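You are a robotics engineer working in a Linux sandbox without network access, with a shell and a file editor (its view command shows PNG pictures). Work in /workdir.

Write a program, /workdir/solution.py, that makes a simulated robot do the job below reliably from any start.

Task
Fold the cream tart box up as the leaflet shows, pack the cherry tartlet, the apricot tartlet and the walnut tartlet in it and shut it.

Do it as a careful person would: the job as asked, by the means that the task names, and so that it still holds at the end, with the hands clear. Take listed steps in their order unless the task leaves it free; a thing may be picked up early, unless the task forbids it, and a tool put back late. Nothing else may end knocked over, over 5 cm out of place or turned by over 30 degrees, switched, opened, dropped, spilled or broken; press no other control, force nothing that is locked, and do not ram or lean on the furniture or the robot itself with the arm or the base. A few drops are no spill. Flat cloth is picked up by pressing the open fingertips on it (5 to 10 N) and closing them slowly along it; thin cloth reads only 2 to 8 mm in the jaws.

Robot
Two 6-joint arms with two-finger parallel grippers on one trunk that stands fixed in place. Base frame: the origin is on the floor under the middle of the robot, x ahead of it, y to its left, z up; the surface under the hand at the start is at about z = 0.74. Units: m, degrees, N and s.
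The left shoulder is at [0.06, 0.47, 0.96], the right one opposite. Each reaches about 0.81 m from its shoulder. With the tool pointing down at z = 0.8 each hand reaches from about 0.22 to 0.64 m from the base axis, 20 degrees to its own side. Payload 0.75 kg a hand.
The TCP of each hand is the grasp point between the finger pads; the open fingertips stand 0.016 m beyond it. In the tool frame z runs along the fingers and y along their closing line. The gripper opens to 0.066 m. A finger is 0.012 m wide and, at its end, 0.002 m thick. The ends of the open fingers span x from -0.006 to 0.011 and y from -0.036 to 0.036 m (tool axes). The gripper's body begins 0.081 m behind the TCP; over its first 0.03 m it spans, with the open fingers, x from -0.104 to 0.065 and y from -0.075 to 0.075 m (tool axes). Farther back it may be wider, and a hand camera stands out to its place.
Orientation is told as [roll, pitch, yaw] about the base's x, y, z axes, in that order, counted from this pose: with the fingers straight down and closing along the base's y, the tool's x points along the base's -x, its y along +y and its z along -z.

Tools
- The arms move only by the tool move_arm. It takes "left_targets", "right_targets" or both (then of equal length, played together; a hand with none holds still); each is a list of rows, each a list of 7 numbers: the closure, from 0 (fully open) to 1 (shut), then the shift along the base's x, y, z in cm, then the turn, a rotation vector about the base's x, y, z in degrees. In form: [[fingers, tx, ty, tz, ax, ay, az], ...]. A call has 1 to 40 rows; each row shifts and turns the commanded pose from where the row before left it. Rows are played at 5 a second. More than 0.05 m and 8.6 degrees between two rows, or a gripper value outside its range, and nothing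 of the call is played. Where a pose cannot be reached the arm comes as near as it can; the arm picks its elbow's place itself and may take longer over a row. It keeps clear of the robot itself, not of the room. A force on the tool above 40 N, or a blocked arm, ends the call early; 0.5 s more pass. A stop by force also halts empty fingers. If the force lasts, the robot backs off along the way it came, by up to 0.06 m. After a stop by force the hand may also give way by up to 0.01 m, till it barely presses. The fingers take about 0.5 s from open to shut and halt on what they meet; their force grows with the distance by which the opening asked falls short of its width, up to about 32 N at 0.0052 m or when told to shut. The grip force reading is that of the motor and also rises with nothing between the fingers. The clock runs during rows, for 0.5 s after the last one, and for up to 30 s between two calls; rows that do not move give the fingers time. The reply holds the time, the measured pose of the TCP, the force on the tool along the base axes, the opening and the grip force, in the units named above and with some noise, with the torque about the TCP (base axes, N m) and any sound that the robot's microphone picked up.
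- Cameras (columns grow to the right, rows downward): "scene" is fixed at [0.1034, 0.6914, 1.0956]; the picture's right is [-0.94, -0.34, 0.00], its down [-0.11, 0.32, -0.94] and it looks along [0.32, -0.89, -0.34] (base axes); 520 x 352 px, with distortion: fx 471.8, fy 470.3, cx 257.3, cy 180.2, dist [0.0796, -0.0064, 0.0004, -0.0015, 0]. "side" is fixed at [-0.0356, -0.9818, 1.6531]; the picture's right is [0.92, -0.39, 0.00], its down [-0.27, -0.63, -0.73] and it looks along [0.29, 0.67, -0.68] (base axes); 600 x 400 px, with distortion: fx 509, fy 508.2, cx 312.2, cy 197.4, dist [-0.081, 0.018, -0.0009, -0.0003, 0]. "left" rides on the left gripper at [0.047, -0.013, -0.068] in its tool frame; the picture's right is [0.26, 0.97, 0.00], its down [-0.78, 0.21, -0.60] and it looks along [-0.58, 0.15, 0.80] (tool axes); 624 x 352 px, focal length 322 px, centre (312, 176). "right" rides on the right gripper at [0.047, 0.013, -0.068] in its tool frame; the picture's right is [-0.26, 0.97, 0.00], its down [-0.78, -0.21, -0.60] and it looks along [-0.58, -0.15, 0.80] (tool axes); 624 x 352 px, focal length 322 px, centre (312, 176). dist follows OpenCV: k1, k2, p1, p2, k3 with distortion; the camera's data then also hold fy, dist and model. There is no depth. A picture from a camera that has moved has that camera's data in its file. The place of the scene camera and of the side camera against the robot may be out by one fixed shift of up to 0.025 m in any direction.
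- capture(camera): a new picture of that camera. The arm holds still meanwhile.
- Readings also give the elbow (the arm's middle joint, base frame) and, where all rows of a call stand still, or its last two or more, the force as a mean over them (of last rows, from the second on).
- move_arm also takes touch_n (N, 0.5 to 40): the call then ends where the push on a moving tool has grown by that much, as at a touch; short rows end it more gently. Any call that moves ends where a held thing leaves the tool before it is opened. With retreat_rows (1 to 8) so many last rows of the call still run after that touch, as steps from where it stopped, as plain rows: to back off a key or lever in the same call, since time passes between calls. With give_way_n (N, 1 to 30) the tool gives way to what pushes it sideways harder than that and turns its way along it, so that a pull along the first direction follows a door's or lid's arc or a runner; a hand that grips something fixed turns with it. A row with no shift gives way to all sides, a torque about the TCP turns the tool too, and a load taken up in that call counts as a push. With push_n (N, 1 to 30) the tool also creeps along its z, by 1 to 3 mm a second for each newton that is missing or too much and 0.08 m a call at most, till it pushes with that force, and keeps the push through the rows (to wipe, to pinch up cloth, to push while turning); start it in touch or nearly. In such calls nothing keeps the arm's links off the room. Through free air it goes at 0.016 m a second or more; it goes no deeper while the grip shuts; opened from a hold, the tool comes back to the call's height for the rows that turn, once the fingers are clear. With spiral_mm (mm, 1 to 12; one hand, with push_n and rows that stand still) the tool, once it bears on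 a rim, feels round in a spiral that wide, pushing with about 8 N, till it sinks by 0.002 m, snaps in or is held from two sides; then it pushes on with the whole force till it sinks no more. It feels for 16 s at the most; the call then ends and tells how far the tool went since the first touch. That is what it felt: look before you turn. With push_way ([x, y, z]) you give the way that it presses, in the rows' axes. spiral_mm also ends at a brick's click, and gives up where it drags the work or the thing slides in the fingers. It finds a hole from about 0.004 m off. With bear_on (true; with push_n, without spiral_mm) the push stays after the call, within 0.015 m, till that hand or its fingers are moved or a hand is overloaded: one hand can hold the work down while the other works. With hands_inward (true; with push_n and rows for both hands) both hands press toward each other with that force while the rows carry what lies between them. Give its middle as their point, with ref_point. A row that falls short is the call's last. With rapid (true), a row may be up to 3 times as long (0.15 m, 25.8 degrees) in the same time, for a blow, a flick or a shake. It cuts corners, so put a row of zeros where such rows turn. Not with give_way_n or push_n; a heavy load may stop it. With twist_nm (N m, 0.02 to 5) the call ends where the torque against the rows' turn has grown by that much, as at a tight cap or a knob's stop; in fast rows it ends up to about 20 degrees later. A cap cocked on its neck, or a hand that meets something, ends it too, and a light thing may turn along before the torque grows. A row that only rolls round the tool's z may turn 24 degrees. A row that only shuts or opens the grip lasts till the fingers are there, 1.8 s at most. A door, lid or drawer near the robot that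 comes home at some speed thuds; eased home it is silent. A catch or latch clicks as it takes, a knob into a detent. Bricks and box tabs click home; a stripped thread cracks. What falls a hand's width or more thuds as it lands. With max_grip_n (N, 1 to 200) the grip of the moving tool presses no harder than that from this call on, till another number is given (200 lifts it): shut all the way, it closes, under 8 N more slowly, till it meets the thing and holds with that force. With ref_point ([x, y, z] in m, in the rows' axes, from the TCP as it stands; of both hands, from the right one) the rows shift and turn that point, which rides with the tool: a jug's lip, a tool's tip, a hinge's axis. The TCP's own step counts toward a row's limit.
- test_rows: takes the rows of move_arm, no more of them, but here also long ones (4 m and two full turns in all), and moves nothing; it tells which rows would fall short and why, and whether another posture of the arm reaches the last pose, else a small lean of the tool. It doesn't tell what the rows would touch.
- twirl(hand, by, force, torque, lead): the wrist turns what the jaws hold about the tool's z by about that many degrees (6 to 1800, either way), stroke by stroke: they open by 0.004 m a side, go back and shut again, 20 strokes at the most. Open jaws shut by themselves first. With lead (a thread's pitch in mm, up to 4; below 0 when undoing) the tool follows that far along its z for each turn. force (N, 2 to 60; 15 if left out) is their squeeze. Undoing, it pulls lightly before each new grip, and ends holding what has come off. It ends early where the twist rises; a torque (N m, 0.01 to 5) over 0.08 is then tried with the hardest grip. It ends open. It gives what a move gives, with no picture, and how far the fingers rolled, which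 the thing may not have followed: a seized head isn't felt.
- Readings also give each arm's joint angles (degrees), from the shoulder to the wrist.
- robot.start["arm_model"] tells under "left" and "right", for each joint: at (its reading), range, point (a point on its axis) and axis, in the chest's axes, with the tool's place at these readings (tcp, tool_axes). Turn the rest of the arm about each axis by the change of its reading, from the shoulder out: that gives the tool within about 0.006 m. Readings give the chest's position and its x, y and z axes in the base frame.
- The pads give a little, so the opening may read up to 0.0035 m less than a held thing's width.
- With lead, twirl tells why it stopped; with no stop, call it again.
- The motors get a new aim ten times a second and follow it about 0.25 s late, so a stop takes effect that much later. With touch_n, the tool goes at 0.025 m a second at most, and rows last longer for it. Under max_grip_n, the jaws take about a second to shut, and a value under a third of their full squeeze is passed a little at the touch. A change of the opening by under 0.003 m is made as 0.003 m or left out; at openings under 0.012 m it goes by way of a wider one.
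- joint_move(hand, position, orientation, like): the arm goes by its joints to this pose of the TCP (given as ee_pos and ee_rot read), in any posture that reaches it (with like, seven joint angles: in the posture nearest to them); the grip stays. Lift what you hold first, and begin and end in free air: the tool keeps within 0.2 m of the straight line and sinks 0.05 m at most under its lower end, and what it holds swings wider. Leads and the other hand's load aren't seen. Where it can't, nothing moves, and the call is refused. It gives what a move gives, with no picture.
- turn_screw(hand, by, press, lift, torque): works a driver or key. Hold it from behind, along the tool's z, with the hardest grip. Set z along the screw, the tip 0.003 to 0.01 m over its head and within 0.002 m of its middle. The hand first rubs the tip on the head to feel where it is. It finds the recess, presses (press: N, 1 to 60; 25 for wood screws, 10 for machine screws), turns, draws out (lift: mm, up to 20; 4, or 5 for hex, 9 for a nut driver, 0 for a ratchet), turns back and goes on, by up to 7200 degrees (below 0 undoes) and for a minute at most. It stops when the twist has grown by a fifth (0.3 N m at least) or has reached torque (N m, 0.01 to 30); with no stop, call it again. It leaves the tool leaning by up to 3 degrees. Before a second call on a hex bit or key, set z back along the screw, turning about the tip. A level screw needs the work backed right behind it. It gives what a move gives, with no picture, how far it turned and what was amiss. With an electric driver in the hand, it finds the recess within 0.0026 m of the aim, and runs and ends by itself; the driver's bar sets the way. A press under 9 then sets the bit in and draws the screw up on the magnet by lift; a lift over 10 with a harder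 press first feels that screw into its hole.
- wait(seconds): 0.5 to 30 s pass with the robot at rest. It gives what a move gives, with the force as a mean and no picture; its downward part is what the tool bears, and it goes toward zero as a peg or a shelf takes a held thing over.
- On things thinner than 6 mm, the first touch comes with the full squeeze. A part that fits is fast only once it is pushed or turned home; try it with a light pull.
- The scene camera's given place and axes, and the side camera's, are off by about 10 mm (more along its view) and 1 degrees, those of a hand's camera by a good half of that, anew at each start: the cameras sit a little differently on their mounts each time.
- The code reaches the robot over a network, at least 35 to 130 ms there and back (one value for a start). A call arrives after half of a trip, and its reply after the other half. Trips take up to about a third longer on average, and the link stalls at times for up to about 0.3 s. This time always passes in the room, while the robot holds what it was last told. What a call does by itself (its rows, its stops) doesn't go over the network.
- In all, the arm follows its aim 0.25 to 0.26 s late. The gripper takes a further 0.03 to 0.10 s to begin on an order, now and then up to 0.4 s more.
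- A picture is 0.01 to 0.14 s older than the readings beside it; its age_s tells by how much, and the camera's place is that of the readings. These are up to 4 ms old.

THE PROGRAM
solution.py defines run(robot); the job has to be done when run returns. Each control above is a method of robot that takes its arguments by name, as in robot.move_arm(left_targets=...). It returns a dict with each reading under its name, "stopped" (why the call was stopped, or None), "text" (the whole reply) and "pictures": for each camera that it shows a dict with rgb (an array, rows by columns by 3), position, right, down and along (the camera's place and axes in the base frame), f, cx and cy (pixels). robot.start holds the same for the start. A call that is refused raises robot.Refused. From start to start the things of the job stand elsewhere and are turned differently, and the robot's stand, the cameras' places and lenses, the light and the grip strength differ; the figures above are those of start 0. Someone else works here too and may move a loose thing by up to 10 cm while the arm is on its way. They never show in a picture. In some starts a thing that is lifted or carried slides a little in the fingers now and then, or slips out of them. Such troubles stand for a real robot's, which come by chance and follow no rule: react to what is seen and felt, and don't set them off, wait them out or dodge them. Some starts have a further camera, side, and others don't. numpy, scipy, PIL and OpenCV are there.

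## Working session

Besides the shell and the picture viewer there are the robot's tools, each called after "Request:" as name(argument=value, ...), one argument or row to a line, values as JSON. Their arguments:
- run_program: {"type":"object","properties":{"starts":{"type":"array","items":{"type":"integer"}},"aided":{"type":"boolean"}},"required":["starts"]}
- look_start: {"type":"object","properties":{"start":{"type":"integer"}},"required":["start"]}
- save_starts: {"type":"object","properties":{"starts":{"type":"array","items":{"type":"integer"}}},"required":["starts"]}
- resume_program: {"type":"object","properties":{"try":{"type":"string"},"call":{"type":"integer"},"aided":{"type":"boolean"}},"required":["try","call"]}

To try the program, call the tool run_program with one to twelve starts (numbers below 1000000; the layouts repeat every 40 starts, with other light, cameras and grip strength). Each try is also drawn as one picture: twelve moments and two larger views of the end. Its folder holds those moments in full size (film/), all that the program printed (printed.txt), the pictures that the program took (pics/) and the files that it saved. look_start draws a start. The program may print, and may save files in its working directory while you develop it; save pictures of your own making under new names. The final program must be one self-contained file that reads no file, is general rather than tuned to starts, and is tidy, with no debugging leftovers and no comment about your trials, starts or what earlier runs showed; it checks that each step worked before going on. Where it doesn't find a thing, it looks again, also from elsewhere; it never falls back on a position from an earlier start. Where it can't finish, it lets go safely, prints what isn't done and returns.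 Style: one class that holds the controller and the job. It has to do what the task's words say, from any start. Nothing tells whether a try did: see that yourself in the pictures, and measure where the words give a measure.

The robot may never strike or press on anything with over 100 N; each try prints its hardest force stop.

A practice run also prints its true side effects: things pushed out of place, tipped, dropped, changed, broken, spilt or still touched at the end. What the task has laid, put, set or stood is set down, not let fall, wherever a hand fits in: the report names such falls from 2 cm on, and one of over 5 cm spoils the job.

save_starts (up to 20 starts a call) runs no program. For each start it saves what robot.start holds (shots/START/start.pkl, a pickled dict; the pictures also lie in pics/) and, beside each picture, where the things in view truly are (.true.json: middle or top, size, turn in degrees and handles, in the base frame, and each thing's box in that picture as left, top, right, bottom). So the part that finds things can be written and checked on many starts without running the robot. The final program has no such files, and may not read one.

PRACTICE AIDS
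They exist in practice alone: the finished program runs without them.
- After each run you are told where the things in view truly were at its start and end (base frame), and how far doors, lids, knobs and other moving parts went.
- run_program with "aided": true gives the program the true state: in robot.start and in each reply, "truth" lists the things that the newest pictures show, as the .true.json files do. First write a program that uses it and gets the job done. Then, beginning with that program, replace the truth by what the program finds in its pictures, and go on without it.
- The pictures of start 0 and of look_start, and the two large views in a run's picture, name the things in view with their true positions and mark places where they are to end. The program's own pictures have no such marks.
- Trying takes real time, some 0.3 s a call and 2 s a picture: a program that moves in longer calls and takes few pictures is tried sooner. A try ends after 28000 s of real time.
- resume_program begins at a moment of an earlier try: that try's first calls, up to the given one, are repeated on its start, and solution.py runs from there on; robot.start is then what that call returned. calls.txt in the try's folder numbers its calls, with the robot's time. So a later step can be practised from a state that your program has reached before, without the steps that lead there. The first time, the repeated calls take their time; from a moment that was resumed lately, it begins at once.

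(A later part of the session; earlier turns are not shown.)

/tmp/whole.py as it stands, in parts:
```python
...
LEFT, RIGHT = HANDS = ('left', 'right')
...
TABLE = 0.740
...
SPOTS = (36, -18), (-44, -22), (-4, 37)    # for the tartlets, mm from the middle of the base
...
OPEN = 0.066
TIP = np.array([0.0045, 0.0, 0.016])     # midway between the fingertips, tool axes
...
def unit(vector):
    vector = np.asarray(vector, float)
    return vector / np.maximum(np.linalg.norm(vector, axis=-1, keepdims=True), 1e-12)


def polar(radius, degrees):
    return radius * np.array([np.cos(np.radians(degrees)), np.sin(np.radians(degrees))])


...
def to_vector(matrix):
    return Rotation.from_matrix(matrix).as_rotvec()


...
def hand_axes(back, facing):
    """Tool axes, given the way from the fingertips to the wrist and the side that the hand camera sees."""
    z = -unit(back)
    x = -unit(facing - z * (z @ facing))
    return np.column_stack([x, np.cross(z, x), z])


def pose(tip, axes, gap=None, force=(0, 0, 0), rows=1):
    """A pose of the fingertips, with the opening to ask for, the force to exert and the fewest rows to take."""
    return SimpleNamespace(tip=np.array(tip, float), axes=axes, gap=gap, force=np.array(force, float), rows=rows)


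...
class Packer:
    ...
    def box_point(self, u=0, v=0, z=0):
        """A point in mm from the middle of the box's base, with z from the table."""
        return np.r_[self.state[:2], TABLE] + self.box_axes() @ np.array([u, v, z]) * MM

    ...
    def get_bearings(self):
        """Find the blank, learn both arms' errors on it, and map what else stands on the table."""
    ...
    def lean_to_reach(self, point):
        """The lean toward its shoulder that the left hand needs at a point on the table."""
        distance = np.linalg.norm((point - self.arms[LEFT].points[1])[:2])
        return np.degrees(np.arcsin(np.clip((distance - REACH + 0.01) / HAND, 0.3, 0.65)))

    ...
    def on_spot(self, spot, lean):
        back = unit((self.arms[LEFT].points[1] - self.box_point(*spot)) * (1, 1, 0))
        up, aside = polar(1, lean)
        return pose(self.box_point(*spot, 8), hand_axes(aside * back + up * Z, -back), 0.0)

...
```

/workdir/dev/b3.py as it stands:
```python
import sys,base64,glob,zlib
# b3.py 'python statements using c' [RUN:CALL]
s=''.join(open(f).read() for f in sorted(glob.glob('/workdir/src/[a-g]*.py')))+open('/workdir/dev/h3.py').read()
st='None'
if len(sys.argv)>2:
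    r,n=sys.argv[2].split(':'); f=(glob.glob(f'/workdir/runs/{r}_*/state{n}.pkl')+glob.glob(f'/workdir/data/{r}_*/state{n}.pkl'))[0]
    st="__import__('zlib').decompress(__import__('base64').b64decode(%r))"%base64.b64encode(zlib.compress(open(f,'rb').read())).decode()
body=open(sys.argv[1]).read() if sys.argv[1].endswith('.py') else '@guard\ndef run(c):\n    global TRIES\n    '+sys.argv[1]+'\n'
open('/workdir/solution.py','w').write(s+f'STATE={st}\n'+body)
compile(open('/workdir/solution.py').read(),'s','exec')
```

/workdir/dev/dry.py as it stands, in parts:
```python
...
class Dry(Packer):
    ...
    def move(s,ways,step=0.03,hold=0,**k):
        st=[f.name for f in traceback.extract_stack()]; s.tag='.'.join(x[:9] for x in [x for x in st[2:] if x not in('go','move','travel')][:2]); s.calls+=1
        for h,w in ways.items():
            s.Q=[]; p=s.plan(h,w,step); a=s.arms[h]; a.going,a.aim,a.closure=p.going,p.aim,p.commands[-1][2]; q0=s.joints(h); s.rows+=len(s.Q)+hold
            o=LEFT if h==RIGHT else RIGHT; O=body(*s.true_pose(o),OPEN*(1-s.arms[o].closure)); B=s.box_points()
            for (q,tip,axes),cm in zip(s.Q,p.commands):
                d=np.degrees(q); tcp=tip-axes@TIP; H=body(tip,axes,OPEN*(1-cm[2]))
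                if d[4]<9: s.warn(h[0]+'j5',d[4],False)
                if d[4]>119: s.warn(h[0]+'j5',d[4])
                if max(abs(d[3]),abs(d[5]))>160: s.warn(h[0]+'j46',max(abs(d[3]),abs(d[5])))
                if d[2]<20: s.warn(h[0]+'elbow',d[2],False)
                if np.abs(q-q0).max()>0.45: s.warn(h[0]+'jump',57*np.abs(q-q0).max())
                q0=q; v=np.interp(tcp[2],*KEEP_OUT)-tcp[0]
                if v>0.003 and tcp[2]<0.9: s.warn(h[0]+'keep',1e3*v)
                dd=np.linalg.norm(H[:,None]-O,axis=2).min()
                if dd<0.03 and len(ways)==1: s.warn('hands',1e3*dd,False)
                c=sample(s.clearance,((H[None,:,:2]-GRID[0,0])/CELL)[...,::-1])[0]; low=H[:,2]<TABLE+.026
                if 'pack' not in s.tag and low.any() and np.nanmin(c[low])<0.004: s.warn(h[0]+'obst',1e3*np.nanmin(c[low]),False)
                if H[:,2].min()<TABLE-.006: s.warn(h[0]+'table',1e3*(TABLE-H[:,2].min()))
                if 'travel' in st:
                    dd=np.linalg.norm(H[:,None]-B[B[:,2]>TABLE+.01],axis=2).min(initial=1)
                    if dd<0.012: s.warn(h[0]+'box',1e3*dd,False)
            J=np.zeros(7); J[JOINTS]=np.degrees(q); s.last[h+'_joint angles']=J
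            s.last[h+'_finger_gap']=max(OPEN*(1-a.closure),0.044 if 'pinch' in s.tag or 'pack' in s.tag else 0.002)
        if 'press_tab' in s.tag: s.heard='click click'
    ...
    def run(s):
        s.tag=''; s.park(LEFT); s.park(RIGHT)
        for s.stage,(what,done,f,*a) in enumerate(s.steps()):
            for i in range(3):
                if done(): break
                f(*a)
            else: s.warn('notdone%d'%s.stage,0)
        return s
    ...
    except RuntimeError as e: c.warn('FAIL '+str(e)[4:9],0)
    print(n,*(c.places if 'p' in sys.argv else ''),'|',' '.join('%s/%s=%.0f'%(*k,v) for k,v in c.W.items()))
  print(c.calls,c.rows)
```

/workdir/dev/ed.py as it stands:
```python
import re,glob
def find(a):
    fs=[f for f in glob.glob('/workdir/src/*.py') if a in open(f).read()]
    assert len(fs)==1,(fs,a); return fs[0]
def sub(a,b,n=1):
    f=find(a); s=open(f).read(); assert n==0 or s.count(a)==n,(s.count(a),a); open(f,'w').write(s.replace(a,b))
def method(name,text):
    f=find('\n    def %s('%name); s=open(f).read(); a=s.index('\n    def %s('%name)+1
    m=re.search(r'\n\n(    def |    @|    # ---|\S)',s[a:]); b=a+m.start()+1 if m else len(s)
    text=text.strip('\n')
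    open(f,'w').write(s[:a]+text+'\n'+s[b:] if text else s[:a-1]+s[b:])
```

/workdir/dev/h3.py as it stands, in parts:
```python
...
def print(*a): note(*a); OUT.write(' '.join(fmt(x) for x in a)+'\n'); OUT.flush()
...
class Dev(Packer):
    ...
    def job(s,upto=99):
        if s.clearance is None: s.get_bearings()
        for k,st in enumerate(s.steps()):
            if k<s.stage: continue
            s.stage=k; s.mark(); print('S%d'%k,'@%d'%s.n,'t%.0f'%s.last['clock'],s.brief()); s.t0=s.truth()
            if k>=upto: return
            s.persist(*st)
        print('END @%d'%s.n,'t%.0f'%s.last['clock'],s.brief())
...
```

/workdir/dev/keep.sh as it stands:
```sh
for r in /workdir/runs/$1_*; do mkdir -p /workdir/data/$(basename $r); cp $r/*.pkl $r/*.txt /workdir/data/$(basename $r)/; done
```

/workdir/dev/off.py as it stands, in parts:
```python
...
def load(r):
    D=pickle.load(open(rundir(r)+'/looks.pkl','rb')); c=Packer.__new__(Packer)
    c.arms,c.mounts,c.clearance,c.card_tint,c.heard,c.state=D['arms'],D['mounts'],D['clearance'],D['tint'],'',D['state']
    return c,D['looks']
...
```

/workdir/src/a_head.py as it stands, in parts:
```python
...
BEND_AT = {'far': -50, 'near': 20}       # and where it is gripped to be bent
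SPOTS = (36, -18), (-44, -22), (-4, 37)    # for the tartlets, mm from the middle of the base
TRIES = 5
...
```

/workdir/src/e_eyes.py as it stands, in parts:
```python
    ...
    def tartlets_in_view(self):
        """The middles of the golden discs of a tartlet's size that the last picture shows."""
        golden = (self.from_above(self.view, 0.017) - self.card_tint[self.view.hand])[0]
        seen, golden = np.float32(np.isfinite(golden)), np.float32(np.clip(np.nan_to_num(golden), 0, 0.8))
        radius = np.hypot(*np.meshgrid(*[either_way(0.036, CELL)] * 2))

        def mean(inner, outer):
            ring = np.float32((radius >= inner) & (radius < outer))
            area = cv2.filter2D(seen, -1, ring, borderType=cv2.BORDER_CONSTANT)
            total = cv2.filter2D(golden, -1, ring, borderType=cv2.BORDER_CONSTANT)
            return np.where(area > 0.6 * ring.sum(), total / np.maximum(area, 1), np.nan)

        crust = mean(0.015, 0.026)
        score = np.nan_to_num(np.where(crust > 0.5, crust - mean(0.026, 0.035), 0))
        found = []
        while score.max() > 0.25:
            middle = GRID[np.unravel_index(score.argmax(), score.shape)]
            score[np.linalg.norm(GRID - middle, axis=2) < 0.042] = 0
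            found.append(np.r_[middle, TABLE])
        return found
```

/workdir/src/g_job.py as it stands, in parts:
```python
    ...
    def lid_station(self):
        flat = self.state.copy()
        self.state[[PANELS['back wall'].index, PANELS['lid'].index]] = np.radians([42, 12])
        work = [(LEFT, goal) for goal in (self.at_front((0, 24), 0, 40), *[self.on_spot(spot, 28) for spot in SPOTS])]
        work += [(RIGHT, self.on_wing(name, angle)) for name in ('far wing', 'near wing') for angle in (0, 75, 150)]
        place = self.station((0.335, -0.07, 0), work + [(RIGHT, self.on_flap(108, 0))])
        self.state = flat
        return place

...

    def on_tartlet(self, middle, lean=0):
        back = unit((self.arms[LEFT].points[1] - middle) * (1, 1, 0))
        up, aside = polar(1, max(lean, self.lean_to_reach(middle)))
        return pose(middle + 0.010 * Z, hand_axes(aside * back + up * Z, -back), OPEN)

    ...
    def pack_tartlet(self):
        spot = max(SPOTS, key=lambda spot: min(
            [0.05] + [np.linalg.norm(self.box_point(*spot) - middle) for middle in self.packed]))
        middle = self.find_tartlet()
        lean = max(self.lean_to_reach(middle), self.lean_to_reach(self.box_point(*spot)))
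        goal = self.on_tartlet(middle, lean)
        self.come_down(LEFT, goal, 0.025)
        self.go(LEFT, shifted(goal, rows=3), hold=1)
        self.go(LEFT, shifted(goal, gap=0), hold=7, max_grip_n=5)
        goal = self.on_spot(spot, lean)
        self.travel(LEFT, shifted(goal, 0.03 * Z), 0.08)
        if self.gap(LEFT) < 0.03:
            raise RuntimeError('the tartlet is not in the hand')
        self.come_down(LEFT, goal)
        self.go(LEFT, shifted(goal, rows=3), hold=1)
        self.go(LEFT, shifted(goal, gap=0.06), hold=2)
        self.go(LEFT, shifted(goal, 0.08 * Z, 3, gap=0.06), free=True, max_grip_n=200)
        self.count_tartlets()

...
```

```bash
cd /workdir; python3 - <<'E'
import json,numpy as np
L=json.load(open('dev/lay.json'))
for n,v in L.items():
    if v['tray'] is None:
        t=np.array(v['tarts']); d=t[0]-t[2]; v['tray']=[*t[1],np.degrees(np.arctan2(d[1],d[0]))+90]
json.dump(L,open('dev/lay.json','w'))
E
sed -i "s/if d\[2\]<20: s.warn(h\[0\]+'elbow',d\[2\],False)/if d[2]<18 or d[2]>166: s.warn(h[0]+'elbow',d[2],d[2]>90)/" dev/dry.py
sed -i "s/' '.join('%s\/%s=%.0f'%(\*k,v) for k,v in c.W.items()))/' '.join('%s\/%s=%.0f'%(*k,v) for k,v in c.W.items() if k[1]!='hands' or 'h' in sys.argv),flush=True)/" dev/dry.py
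export OMP_NUM_THREADS=1; python3 dev/dry.py 8 h p; (python3 dev/dry.py $(seq 0 19) > /tmp/a.txt & python3 dev/dry.py $(seq 20 39) > /tmp/b.txt; wait); cat /tmp/a.txt /tmp/b.txt | cut -c1-330
```

```text
8 0:373,-160,-11 0:405,-230,-10 1:360,-230,0 4:320,-115,0 8:345,-70,0 | fold_ears.roll_in/hands=7 start_fro/hands=5 crease_wa/hands=18 roll_fron.lock_wall/hands=29 roll_fron.lift_off/hands=29 pack_tart.count_tar/hands=20 shut_lid/hands=4 shut_lid.survey/notdone15=0
326 2620
0 | shut_lid.survey/notdone15=0
1 | shut_lid.survey/notdone15=0
2 | park/sweep=1 roll_fron/lobst=-4 shut_lid.survey/notdone15=0
3 | shut_lid.survey/notdone15=0
4 | fold_side.bend_side/sweep=-4 fold_side.bend_side/rkeep=4 fold_on_l.roll_in/rj46=168 shut_lid.survey/notdone15=0
5 | pack_tart/lj5=-2 pack_tart.come_down/lj5=5 shut_lid.survey/notdone15=0
6 | fold_side.bend_side/sweep=1 fold_side.bend_side/rkeep=4 pack_tart.come_down/lj5=5 pack_tart/lj5=-2 shut_lid.survey/notdone15=0
7 | shut_lid.survey/notdone15=0
8 | shut_lid.survey/notdone15=0
9 | fold_side.bend_side/sweep=-4 fold_side.bend_side/rkeep=4 roll_fron/lobst=-2 shut_lid.survey/notdone15=0
10 | fold_side.bend_side/sweep=-4 fold_side.bend_side/rkeep=4 pack_tart/lj5=4 shut_lid.survey/notdone15=0
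11 | pack_tart.find_tart/lkeep=16 pack_tart.come_down/lkeep=20 pack_tart.come_down/lj5=5 pack_tart/lj5=-2 pack_tart/lkeep=42 shut_lid.survey/notdone15=0
12 | fold_side.bend_side/rkeep=4 pack_tart.come_down/lj5=9 pack_tart/lj5=3 shut_lid.survey/notdone15=0
13 | fold_side.bend_side/sweep=-4 fold_side.bend_side/rkeep=4 pack_tart/lj5=5 shut_lid.survey/notdone15=0
14 | park/sweep=3 crease_wa/lobst=-2 roll_fron.bring_box/sweep=-2 fold_on_l.roll_in/rj46=170 shut_lid/ljump=27 shut_lid.survey/notdone15=0
15 | start_fro/lobst=-5 roll_fron/lobst=-14 shut_lid.survey/notdone15=0
16 | fold_side.bend_side/rkeep=4 roll_fron/lobst=4 pack_tart/lj5=5 shut_lid.survey/notdone15=0
17 | shut_lid.survey/notdone15=0
18 | fold_side.bend_side/sweep=6 fold_side.bend_side/rkeep=4 crease_wa/lobst=4 roll_fron/lobst=-1 shut_lid.survey/notdone15=0
19 | pack_tart/lj5=5 shut_lid.survey/notdone15=0
326 2629
20 | fold_side.bend_side/sweep=4 fold_side.bend_side/rkeep=4 roll_fron/lobst=-23 shut_lid.survey/notdone15=0
21 | roll_fron/lobst=-5 shut_lid.survey/notdone15=0
22 | pack_tart/lj5=7 shut_lid.survey/notdone15=0
23 | fold_side.bend_side/rkeep=4 pack_tart/lj5=7 shut_lid.survey/notdone15=0
24 | pack_tart.come_down/lj5=7 pack_tart.come_down/lkeep=7 pack_tart/lj5=1 pack_tart/lkeep=29 shut_lid.survey/notdone15=0
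25 | fold_side.bend_side/sweep=-4 fold_side.bend_side/rkeep=4 shut_lid.survey/notdone15=0
26 | fold_side.bend_side/sweep=-4 fold_side.bend_side/rkeep=4 roll_fron/lobst=-4 pack_tart.come_down/lkeep=7 pack_tart/lkeep=30 shut_lid.survey/notdone15=0
27 | shut_lid.survey/notdone15=0
28 | pack_tart/lj5=4 shut_lid.survey/notdone15=0
29 | roll_fron/lobst=-21 shut_lid.survey/notdone15=0
30 | shut_lid.survey/notdone15=0
31 | pack_tart.come_down/lj5=7 pack_tart/lj5=0 shut_lid.survey/notdone15=0
32 | shut_lid.survey/notdone15=0
33 | shut_lid.survey/notdone15=0
34 | fold_side.bend_side/sweep=-4 fold_side.bend_side/rkeep=4 roll_fron/lobst=-16 shut_lid.survey/notdone15=0
35 | shut_lid.survey/notdone15=0
36 | shut_lid.survey/notdone15=0
37 | fold_side.bend_side/rkeep=4 start_fro/lobst=-6 roll_fron/lobst=-4 shut_lid.survey/notdone15=0
38 | fold_side.bend_side/sweep=-2 fold_side.bend_side/rkeep=4 roll_fron/lobst=3 pack_tart.find_tart/lkeep=11 pack_tart.come_down/lkeep=17 pack_tart/lkeep=40 pack_tart/lj5=6 shut_lid.survey/notdone15=0
39 | shut_lid.survey/notdone15=0
326 2609
```

```bash
cd /workdir; sed -i "s|f=(glob.glob(f'/workdir/runs/{r}_\*/state{n}.pkl')+glob.glob(f'/workdir/data/{r}_\*/state{n}.pkl'))\[0\]|r=r.replace('/','_start') if '/' in r else r+'_*'; f=(glob.glob(f'/workdir/runs/{r}/state{n}.pkl')+glob.glob(f'/workdir/data/{r}/state{n}.pkl'))[0]|" dev/b3.py; grep -c "_start'" dev/b3.py
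sed -i "s/else: s.warn('notdone%d'%s.stage,0)/else: s.stage==15 or s.warn('notdone%d'%s.stage,0)/; s/for i in range(3):/for i in range(3 if s.stage<15 else 1):/" dev/dry.py
PYTHONPATH=dev python3 - <<'E'
from ed import *
method('on_tartlet','''
    def on_tartlet(self, foot, lean=0, gap=OPEN):
        """The left jaws on a tartlet that stands at this point, leaning by so much or as much as reach requires."""
        back = (self.arms[LEFT].points[1] - foot) * (1, 1, 0)
        back = unit(back) if np.linalg.norm(back) > 0.48 else Y
        up, aside = polar(1, max(lean, self.lean_to_reach(foot)))
        return pose(foot + 0.005 * Z, hand_axes(aside * back + up * Z, -back), gap)
''')
method('on_spot','')
sub("*[self.on_spot(spot, 28) for spot in SPOTS])]","*[self.on_tartlet(self.box_point(*spot), 28, 0) for spot in SPOTS])]")
sub("goal = self.on_spot(spot, lean)","goal = self.on_tartlet(self.box_point(*spot), lean, 0)")
sub("SPOTS = (36, -18), (-44, -22), (-4, 37) ","SPOTS = (36, -18, 3), (-44, -22, 3), (-4, 37, 3) ")
sub("found.append(np.r_[middle, TABLE])","found.append(np.r_[middle, TABLE + 0.005])")
E
cat > dev/p1.py <<'E'
@guard
def run(c):
    global TRIES
    TRIES=3; c.get_bearings()
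    if c.T.get('black baking tray',{}).get('centre',[1])[0]<0.33:
        for x,y in ((0.235,0.2),(0.235,0.3)):
            for back,lean in ((Y,0),(Y,20),(unit(X+Y),20),(X,20)):
                R=hand_axes(back*np.sin(np.radians(lean))+Z*np.cos(np.radians(lean)),-back); p=np.array([x,y,0.75])-R@TIP
                p0,R0=c.arms[LEFT].command; rows=[[0,*(100*(p+0.1*Z-p0)),*np.degrees(to_vector(R@R0.T))]]+[[0,0,0,-2.5,0,0,0]]*4
                print(x,y,back,lean,c.robot.test_rows(left_targets=[[float(v) for v in r] for r in rows])['text'][:330]); c.n+=1
    c.job()
E
python3 dev/b3.py dev/p1.py
```

```text
1
```

Request:
run_program(
  starts=[11,14,3],
  aided=true,
)

```text
start 11: the program ran to its end; ended at 481 s after 189 calls; force stops 0; side effects: none; picture: runs/073_start11/film.png
truly, at the start (base frame, m): cream tart box middle [0.36, -0.056, 0.741], turned -161.0 degrees; cherry tartlet middle [0.227, 0.238, 0.754], turned -28.0 degrees; cream tart box inside top [0.361, -0.058, 0.743], turned -161.0 degrees; apricot tartlet middle [0.268, 0.309, 0.754], turned 12.0 degrees; walnut tartlet middle [0.31, 0.379, 0.754], turned 52.0 degrees; cream tart box front wall middle [0.322, 0.054, 0.741], turned to -0.0 degrees (shut 90.0, open 0.0); cream tart box right front ear middle [0.206, 0.014, 0.741], turned to -0.0 degrees (shut 90.0, open 0.0); cream tart box right side middle [0.245, -0.097, 0.741], turned to 0.0 degrees (shut 90.0, open 0.0); cream tart box wall top middle [0.313, 0.081, 0.741], turned to -0.0 degrees (shut 90.0, open 0.0); black baking tray middle [0.268, 0.309, 0.746], turned -28.0 degrees; cream tart box inner wall middle [0.304, 0.107, 0.741], turned to -0.0 degrees (shut 90.0, open 0.0); cream tart box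 left front ear middle [0.438, 0.095, 0.741], turned to -0.0 degrees (shut 90.0, open 0.0); cream tart box back wall middle [0.399, -0.167, 0.741], turned to -0.0 degrees (shut 90.0, open 0.0); cream tart box left side middle [0.476, -0.016, 0.741], turned to 0.0 degrees (shut 90.0, open 0.0); cream tart box right back ear middle [0.283, -0.206, 0.741], turned to 0.0 degrees (shut 90.0, open 0.0); cream tart box left back ear middle [0.514, -0.126, 0.741], turned to 0.0 degrees (shut 90.0, open 0.0)
truly, at the end (base frame, m): cream tart box middle [0.308, -0.117, 0.742], turned -180.0 degrees; cherry tartlet middle [0.227, 0.238, 0.754], turned -28.0 degrees; cream tart box inside top [0.308, -0.119, 0.743], turned -180.0 degrees; apricot tartlet middle [0.268, 0.309, 0.754], turned 12.0 degrees; walnut tartlet middle [0.31, 0.379, 0.754], turned 52.0 degrees; cream tart box right back ear middle [0.235, -0.208, 0.771], turned to 86.8 degrees (shut 90.0, open 0.0); cream tart box left back ear middle [0.383, -0.207, 0.771], turned to 86.8 degrees (shut 90.0, open 0.0); black baking tray middle [0.268, 0.309, 0.746], turned -28.0 degrees; cream tart box lid middle [0.31, -0.346, 0.741], turned to 0.2 degrees (shut 90.0, open 0.0); cream tart box back wall middle [0.309, -0.234, 0.742], turned to -0.3 degrees (shut 90.0, open 0.0); cream tart box right lid wing middle [0.197, -0.35, 0.742], turned to 0.3 degrees (shut 90.0, open 0.0); cream tart box left lid wing middle [0.422, -0.348, 0.742], turned to 0.2 degrees (shut 90.0, open 0.0); cream tart box lid flap middle [0.311, -0.453, 0.742], turned to 0.0 degrees (shut 90.0, open 0.0); cream tart box right side middle [0.206, -0.118, 0.766], turned to 80.0 degrees (shut 90.0, open 0.0); cream tart box left side middle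 [0.41, -0.117, 0.766], turned to 79.4 degrees (shut 90.0, open 0.0); cream tart box right front ear middle [0.234, -0.028, 0.771], turned to 86.2 degrees (shut 90.0, open 0.0)
truly, parts that move: cream tart box front wall turns from 90 (shut) to 0 (open) degrees: -0 at the start, -1.1 to 1.5 on the way, 0.2 at the end; cream tart box right front ear turns from 90 (shut) to 0 (open) degrees: -0 at the start, -1.5 to 145.8 on the way, 86.2 at the end; cream tart box right side turns from 90 (shut) to 0 (open) degrees: 0 at the start, 0 to 135.5 on the way, 80 at the end; cream tart box wall top turns from 90 (shut) to 0 (open) degrees: -0 at the start, -0.2 to 0.2 on the way, -0.1 at the end; cream tart box inner wall turns from 90 (shut) to 0 (open) degrees: -0 at the start, -0 to 0.7 on the way, 0.1 at the end; cream tart box left front ear turns from 90 (shut) to 0 (open) degrees: -0 at the start, -1.9 to 145.8 on the way, 86.3 at the end; cream tart box back wall turns from 90 (shut) to 0 (open) degrees: -0 at the start, -1.7 to 0.5 on the way, -0.3 at the end; cream tart box left side turns from 90 (shut) to 0 (open) degrees: 0 at the start, 0 to 135.8 on the way, 79.4 at the end

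start 14: the program ran to its end; ended at 483 s after 191 calls; force stops 0; side effects: none; picture: runs/073_start14/film.png
truly, at the start (base frame, m): cream tart box middle [0.452, -0.236, 0.741], turned -179.0 degrees; cherry tartlet middle [0.476, 0.182, 0.754], turned 159.0 degrees; cream tart box inside top [0.452, -0.237, 0.743], turned -179.0 degrees; apricot tartlet middle [0.443, 0.107, 0.754], turned -161.0 degrees; walnut tartlet middle [0.41, 0.032, 0.754], turned -121.0 degrees; black baking tray middle [0.443, 0.107, 0.746], turned 159.0 degrees; cream tart box right side middle [0.329, -0.239, 0.741], turned to 0.0 degrees (shut 90.0, open 0.0); cream tart box right front ear middle [0.326, -0.121, 0.741], turned to -0.0 degrees (shut 90.0, open 0.0); cream tart box front wall middle [0.449, -0.119, 0.741], turned to -0.0 degrees (shut 90.0, open 0.0); cream tart box wall top middle [0.448, -0.091, 0.741], turned to -0.0 degrees (shut 90.0, open 0.0); cream tart box inner wall middle [0.447, -0.063, 0.741], turned to 0.0 degrees (shut 90.0, open 0.0); cream tart box right back ear middle [0.332, -0.355, 0.741], turned to 0.0 degrees (shut 90.0, open 0.0); cream tart box back wall middle [0.455, -0.352, 0.741], turned to -0.0 degrees (shut 90.0, open 0.0); cream tart box left side middle [0.574, -0.233, 0.741], turned to 0.0 degrees (shut 90.0, open 0.0); cream tart box left front ear middle [0.571, -0.115, 0.741], turned to -0.0 degrees (shut 90.0, open 0.0); cream tart box left back ear middle [0.577, -0.349, 0.741], turned to 0.0 degrees (shut 90.0, open 0.0)
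truly, at the end (base frame, m): cream tart box middle [0.314, -0.224, 0.742], turned -176.0 degrees; cherry tartlet middle [0.476, 0.182, 0.754], turned 159.0 degrees; cream tart box inside top [0.315, -0.226, 0.743], turned -176.0 degrees; apricot tartlet middle [0.443, 0.107, 0.754], turned -161.0 degrees; walnut tartlet middle [0.41, 0.032, 0.754], turned -121.0 degrees; cream tart box right back ear middle [0.247, -0.319, 0.771], turned to 86.2 degrees (shut 90.0, open 0.0); cream tart box left back ear middle [0.395, -0.308, 0.771], turned to 86.7 degrees (shut 90.0, open 0.0); cream tart box right side middle [0.213, -0.231, 0.766], turned to 79.9 degrees (shut 90.0, open 0.0); cream tart box back wall middle [0.323, -0.34, 0.742], turned to -0.2 degrees (shut 90.0, open 0.0); cream tart box left side middle [0.416, -0.216, 0.766], turned to 79.8 degrees (shut 90.0, open 0.0); cream tart box right front ear middle [0.235, -0.14, 0.771], turned to 86.8 degrees (shut 90.0, open 0.0); cream tart box left front ear middle [0.381, -0.129, 0.771], turned to 86.2 degrees (shut 90.0, open 0.0); cream tart box lid middle [0.331, -0.452, 0.741], turned to 0.2 degrees (shut 90.0, open 0.0); cream tart box right lid wing middle [0.219, -0.463, 0.742], turned to 0.2 degrees (shut 90.0, open 0.0); cream tart box front wall middle [0.306, -0.107, 0.742], turned to 0.1 degrees (shut 90.0, open 0.0); cream tart box left lid wing middle [0.444, -0.447, 0.742], turned to 0.3 degrees (shut 90.0, open 0.0)
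truly, parts that move: cream tart box right side turns from 90 (shut) to 0 (open) degrees: 0 at the start, 0 to 135.6 on the way, 79.9 at the end; cream tart box right front ear turns from 90 (shut) to 0 (open) degrees: -0 at the start, -1.7 to 147.1 on the way, 86.8 at the end; cream tart box front wall turns from 90 (shut) to 0 (open) degrees: -0 at the start, -1 to 1.3 on the way, 0.1 at the end; cream tart box wall top turns from 90 (shut) to 0 (open) degrees: -0 at the start, -0.1 to 0.4 on the way, -0.1 at the end; cream tart box inner wall turns from 90 (shut) to 0 (open) degrees: 0 at the start, 0 to 0.7 on the way, 0.1 at the end; cream tart box right back ear turns from 90 (shut) to 0 (open) degrees: 0 at the start, -1.8 to 145.9 on the way, 86.2 at the end; cream tart box back wall turns from 90 (shut) to 0 (open) degrees: -0 at the start, -1.7 to 0.3 on the way, -0.2 at the end; cream tart box left side turns from 90 (shut) to 0 (open) degrees: 0 at the start, 0 to 135.9 on the way, 79.8 at the end

start 3: the program ran to its end; ended at 992 s after 405 calls; force stops 0; side effects: none; picture: runs/073_start3/film.png
truly, at the start (base frame, m): cream tart box middle [0.431, -0.095, 0.741], turned -165.0 degrees; cherry tartlet middle [0.485, 0.196, 0.754], turned -78.0 degrees; cream tart box inside top [0.432, -0.097, 0.743], turned -165.0 degrees; apricot tartlet middle [0.566, 0.209, 0.754], turned -38.0 degrees; walnut tartlet middle [0.647, 0.221, 0.754], turned 2.0 degrees; cream tart box right side middle [0.313, -0.128, 0.741], turned to 0.0 degrees (shut 90.0, open 0.0); cream tart box back wall middle [0.462, -0.208, 0.741], turned to -0.0 degrees (shut 90.0, open 0.0); cream tart box right back ear middle [0.344, -0.24,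 0.741], turned to 0.0 degrees (shut 90.0, open 0.0); cream tart box front wall middle [0.401, 0.017, 0.741], turned to -0.0 degrees (shut 90.0, open 0.0); cream tart box right front ear middle [0.282, -0.014, 0.741], turned to -0.0 degrees (shut 90.0, open 0.0); cream tart box left side middle [0.55, -0.063, 0.741], turned to 0.0 degrees (shut 90.0, open 0.0); cream tart box wall top middle [0.393, 0.045, 0.741], turned to -0.0 degrees (shut 90.0, open 0.0); cream tart box left back ear middle [0.58, -0.175, 0.741], turned to 0.0 degrees (shut 90.0, open 0.0); cream tart box lid middle [0.491, -0.316, 0.741], turned to 0.0 degrees (shut 90.0, open 0.0); cream tart box right lid wing middle [0.384, -0.348, 0.741], turned to 0.0 degrees (shut 90.0, open 0.0); lid middle [0.285, 0.95, 0.773], turned 92.0 degrees
truly, at the end (base frame, m): cream tart box middle [0.34, -0.057, 0.741], turned -180.0 degrees; cherry tartlet middle [0.379, -0.073, 0.752], turned -104.0 degrees; cream tart box inside top [0.34, -0.058, 0.743], turned -180.0 degrees; apricot tartlet middle [0.339, -0.018, 0.752], turned -71.0 degrees; walnut tartlet middle [0.301, -0.079, 0.752], turned -41.0 degrees; cream tart box wall top middle [0.339, 0.032, 0.792], turned to 83.8 degrees (shut 90.0, open 0.0); cream tart box front wall middle [0.339, 0.035, 0.767], turned to 89.5 degrees (shut 90.0, open 0.0); cream tart box inner wall middle [0.339, 0.028, 0.768], turned to 95.3 degrees (shut 90.0, open 0.0); cream tart box lid flap middle [0.34, 0.024, 0.764], turned to 85.8 degrees (shut 90.0, open 0.0); cream tart box right front ear middle [0.271, 0.031, 0.767], turned to 89.6 degrees (shut 90.0, open 0.0); cream tart box left front ear middle [0.408, 0.032, 0.767], turned to 89.6 degrees (shut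 90.0, open 0.0); cream tart box lid middle [0.34, -0.063, 0.788], turned to 94.1 degrees (shut 90.0, open 0.0); cream tart box back wall middle [0.341, -0.149, 0.767], turned to 88.1 degrees (shut 90.0, open 0.0); cream tart box right back ear middle [0.271, -0.145, 0.767], turned to 90.3 degrees (shut 90.0, open 0.0); cream tart box right lid wing middle [0.246, -0.061, 0.769], turned to 87.9 degrees (shut 90.0, open 0.0); cream tart box right side middle [0.242, -0.057, 0.767], turned to 89.6 degrees (shut 90.0, open 0.0)
truly, parts that move: cream tart box right side turns from 90 (shut) to 0 (open) degrees: 0 at the start, 0 to 135.1 on the way, 89.6 at the end; cream tart box back wall turns from 90 (shut) to 0 (open) degrees: -0 at the start, -1.7 to 90.5 on the way, 88.1 at the end; cream tart box right back ear turns from 90 (shut) to 0 (open) degrees: 0 at the start, -1.2 to 146.1 on the way, 90.3 at the end; cream tart box front wall turns from 90 (shut) to 0 (open) degrees: -0 at the start, -1.9 to 90.2 on the way, 89.5 at the end; cream tart box right front ear turns from 90 (shut) to 0 (open) degrees: -0 at the start, -1.2 to 147.8 on the way, 89.6 at the end; cream tart box left side turns from 90 (shut) to 0 (open) degrees: 0 at the start, 0 to 136.2 on the way, 89.6 at the end; cream tart box wall top turns from 90 (shut) to 0 (open) degrees: -0 at the start, -0.1 to 100.3 on the way, 83.8 at the end; cream tart box left back ear turns from 90 (shut) to 0 (open) degrees: 0 at the start, -2.5 to 146.8 on the way, 90.3 at the end
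```

```bash
cd /workdir && sh dev/keep.sh 073; ls; ls src dev; wc -l src/*; cat runs/073_start11/out.txt | head -150
```

```text
data
dev
old
pics
runs
shots
solution.py
src
start0
v
dev:
an1.py
an10.py
an11.py
an2.py
an3.py
an4.py
an5.py
an6.py
an7.py
an8.py
an9.py
b2.py
b3.py
base0.py
build.py
calib.pkl
dry.py
e10.py
e11.py
e12.py
e13.py
e14.py
e15.py
e16.py
e17.py
e18.py
e19.py
e2.py
e20.py
e21.py
e22.py
e23.py
e24.py
e25.py
e26.py
e27.py
e28.py
e29.py
e3.py
e30.py
e31.py
e32.py
e33.py
e34.py
e35.py
e36.py
e37.py
e38.py
e39.py
e4.py
e40.py
e41.py
e42.py
e43.py
e44.py
e45.py
e46.py
e5.py
e6.py
e7.py
e8.py
e9.py
ed.py
fing.py
fing2.py
fing3.py
flat.py
flines.pkl
geo.py
h.py
h2.py
h3.py
keep.sh
l.sh
lay.json
lay.py
lay2.py
leaf.py
lib0.py
lib1.py
m.py
map.py
mont.py
o.sh
off.py
p1.py
poses.json
refit.py
show.py
summ.py
t1.py
truthgeo.py
v.py

src:
a_head.py
b_class.py
c_arm.py
d_box.py
e_eyes.py
f_moves.py
g_job.py
  202 src/a_head.py
   15 src/b_class.py
  184 src/c_arm.py
   74 src/d_box.py
  287 src/e_eyes.py
  215 src/f_moves.py
  511 src/g_job.py
 1488 total
0.235 0.2 [0 1 0] 0 left hand would fall short: row 5 (row 5: the arm would meet the robot's body; short by 0.026 m and 0.0 degrees; no clear posture reaches the last pose from here; it does with the tool turned by [0.0, 15.0, 0.0] degrees about the base axes)
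0.235 0.2 [0 1 0] 20 left hand would fall short: row 4, 5 (row 4: the arm would meet the robot's body; short by 0.011 m and 0.0 degrees; no clear posture reaches the last pose from here; it does with the tool turned by [0.0, 14.0, -5.0] degrees about the base axes)
0.235 0.2 [0.707 0.707 0] 20 every row is in reach
0.235 0.2 [1 0 0] 20 every row is in reach
0.235 0.3 [0 1 0] 0 left hand would fall short: row 5 (row 5: the arm would meet the robot's body; short by 0.026 m and 0.0 degrees; no clear posture reaches the last pose from here; it does with the tool turned by [0.0, 15.0, 0.0] degrees about the base axes)
0.235 0.3 [0 1 0] 20 left hand would fall short: row 4, 5 (row 4: the arm would meet the robot's body; short by 0.011 m and 0.0 degrees; no clear posture reaches the last pose from here; it does with the tool turned by [0.0, 14.0, -5.0] degrees about the base axes)
0.235 0.3 [0.707 0.707 0] 20 every row is in reach
0.235 0.3 [1 0 0] 20 every row is in reach
S0 @25 t60 [360 -56 19] err[2 2 0] 
S1 @73 t168 [383 -262 -18] err[1 -1 0] fs=80
S2 @97 t228 [373 -192 -9] err[1 0 0] ns=80
S3 @122 t307 [374 -193 -9] err[1 1 0] ffe=86 fbe=87
S4 @146 t377 [373 -192 -9] err[2 1 0] nfe=86 nbe=87
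154 LOOK l BAD 49/86 [1.1 1.2 -0.3] 
While trying to raise the front wall: the box is not as it was.
168 LOOK l BAD 53/92 [2.2 0.8 -0.3] 
While trying to raise the front wall: the box is not as it was.
182 LOOK l BAD 52/93 [1.3 1.1 -0.1] 
While trying to raise the front wall: the box is not as it was.
GAVE UP 189 could not raise the front wall [308 -117 0] err[3 1 0] 
```

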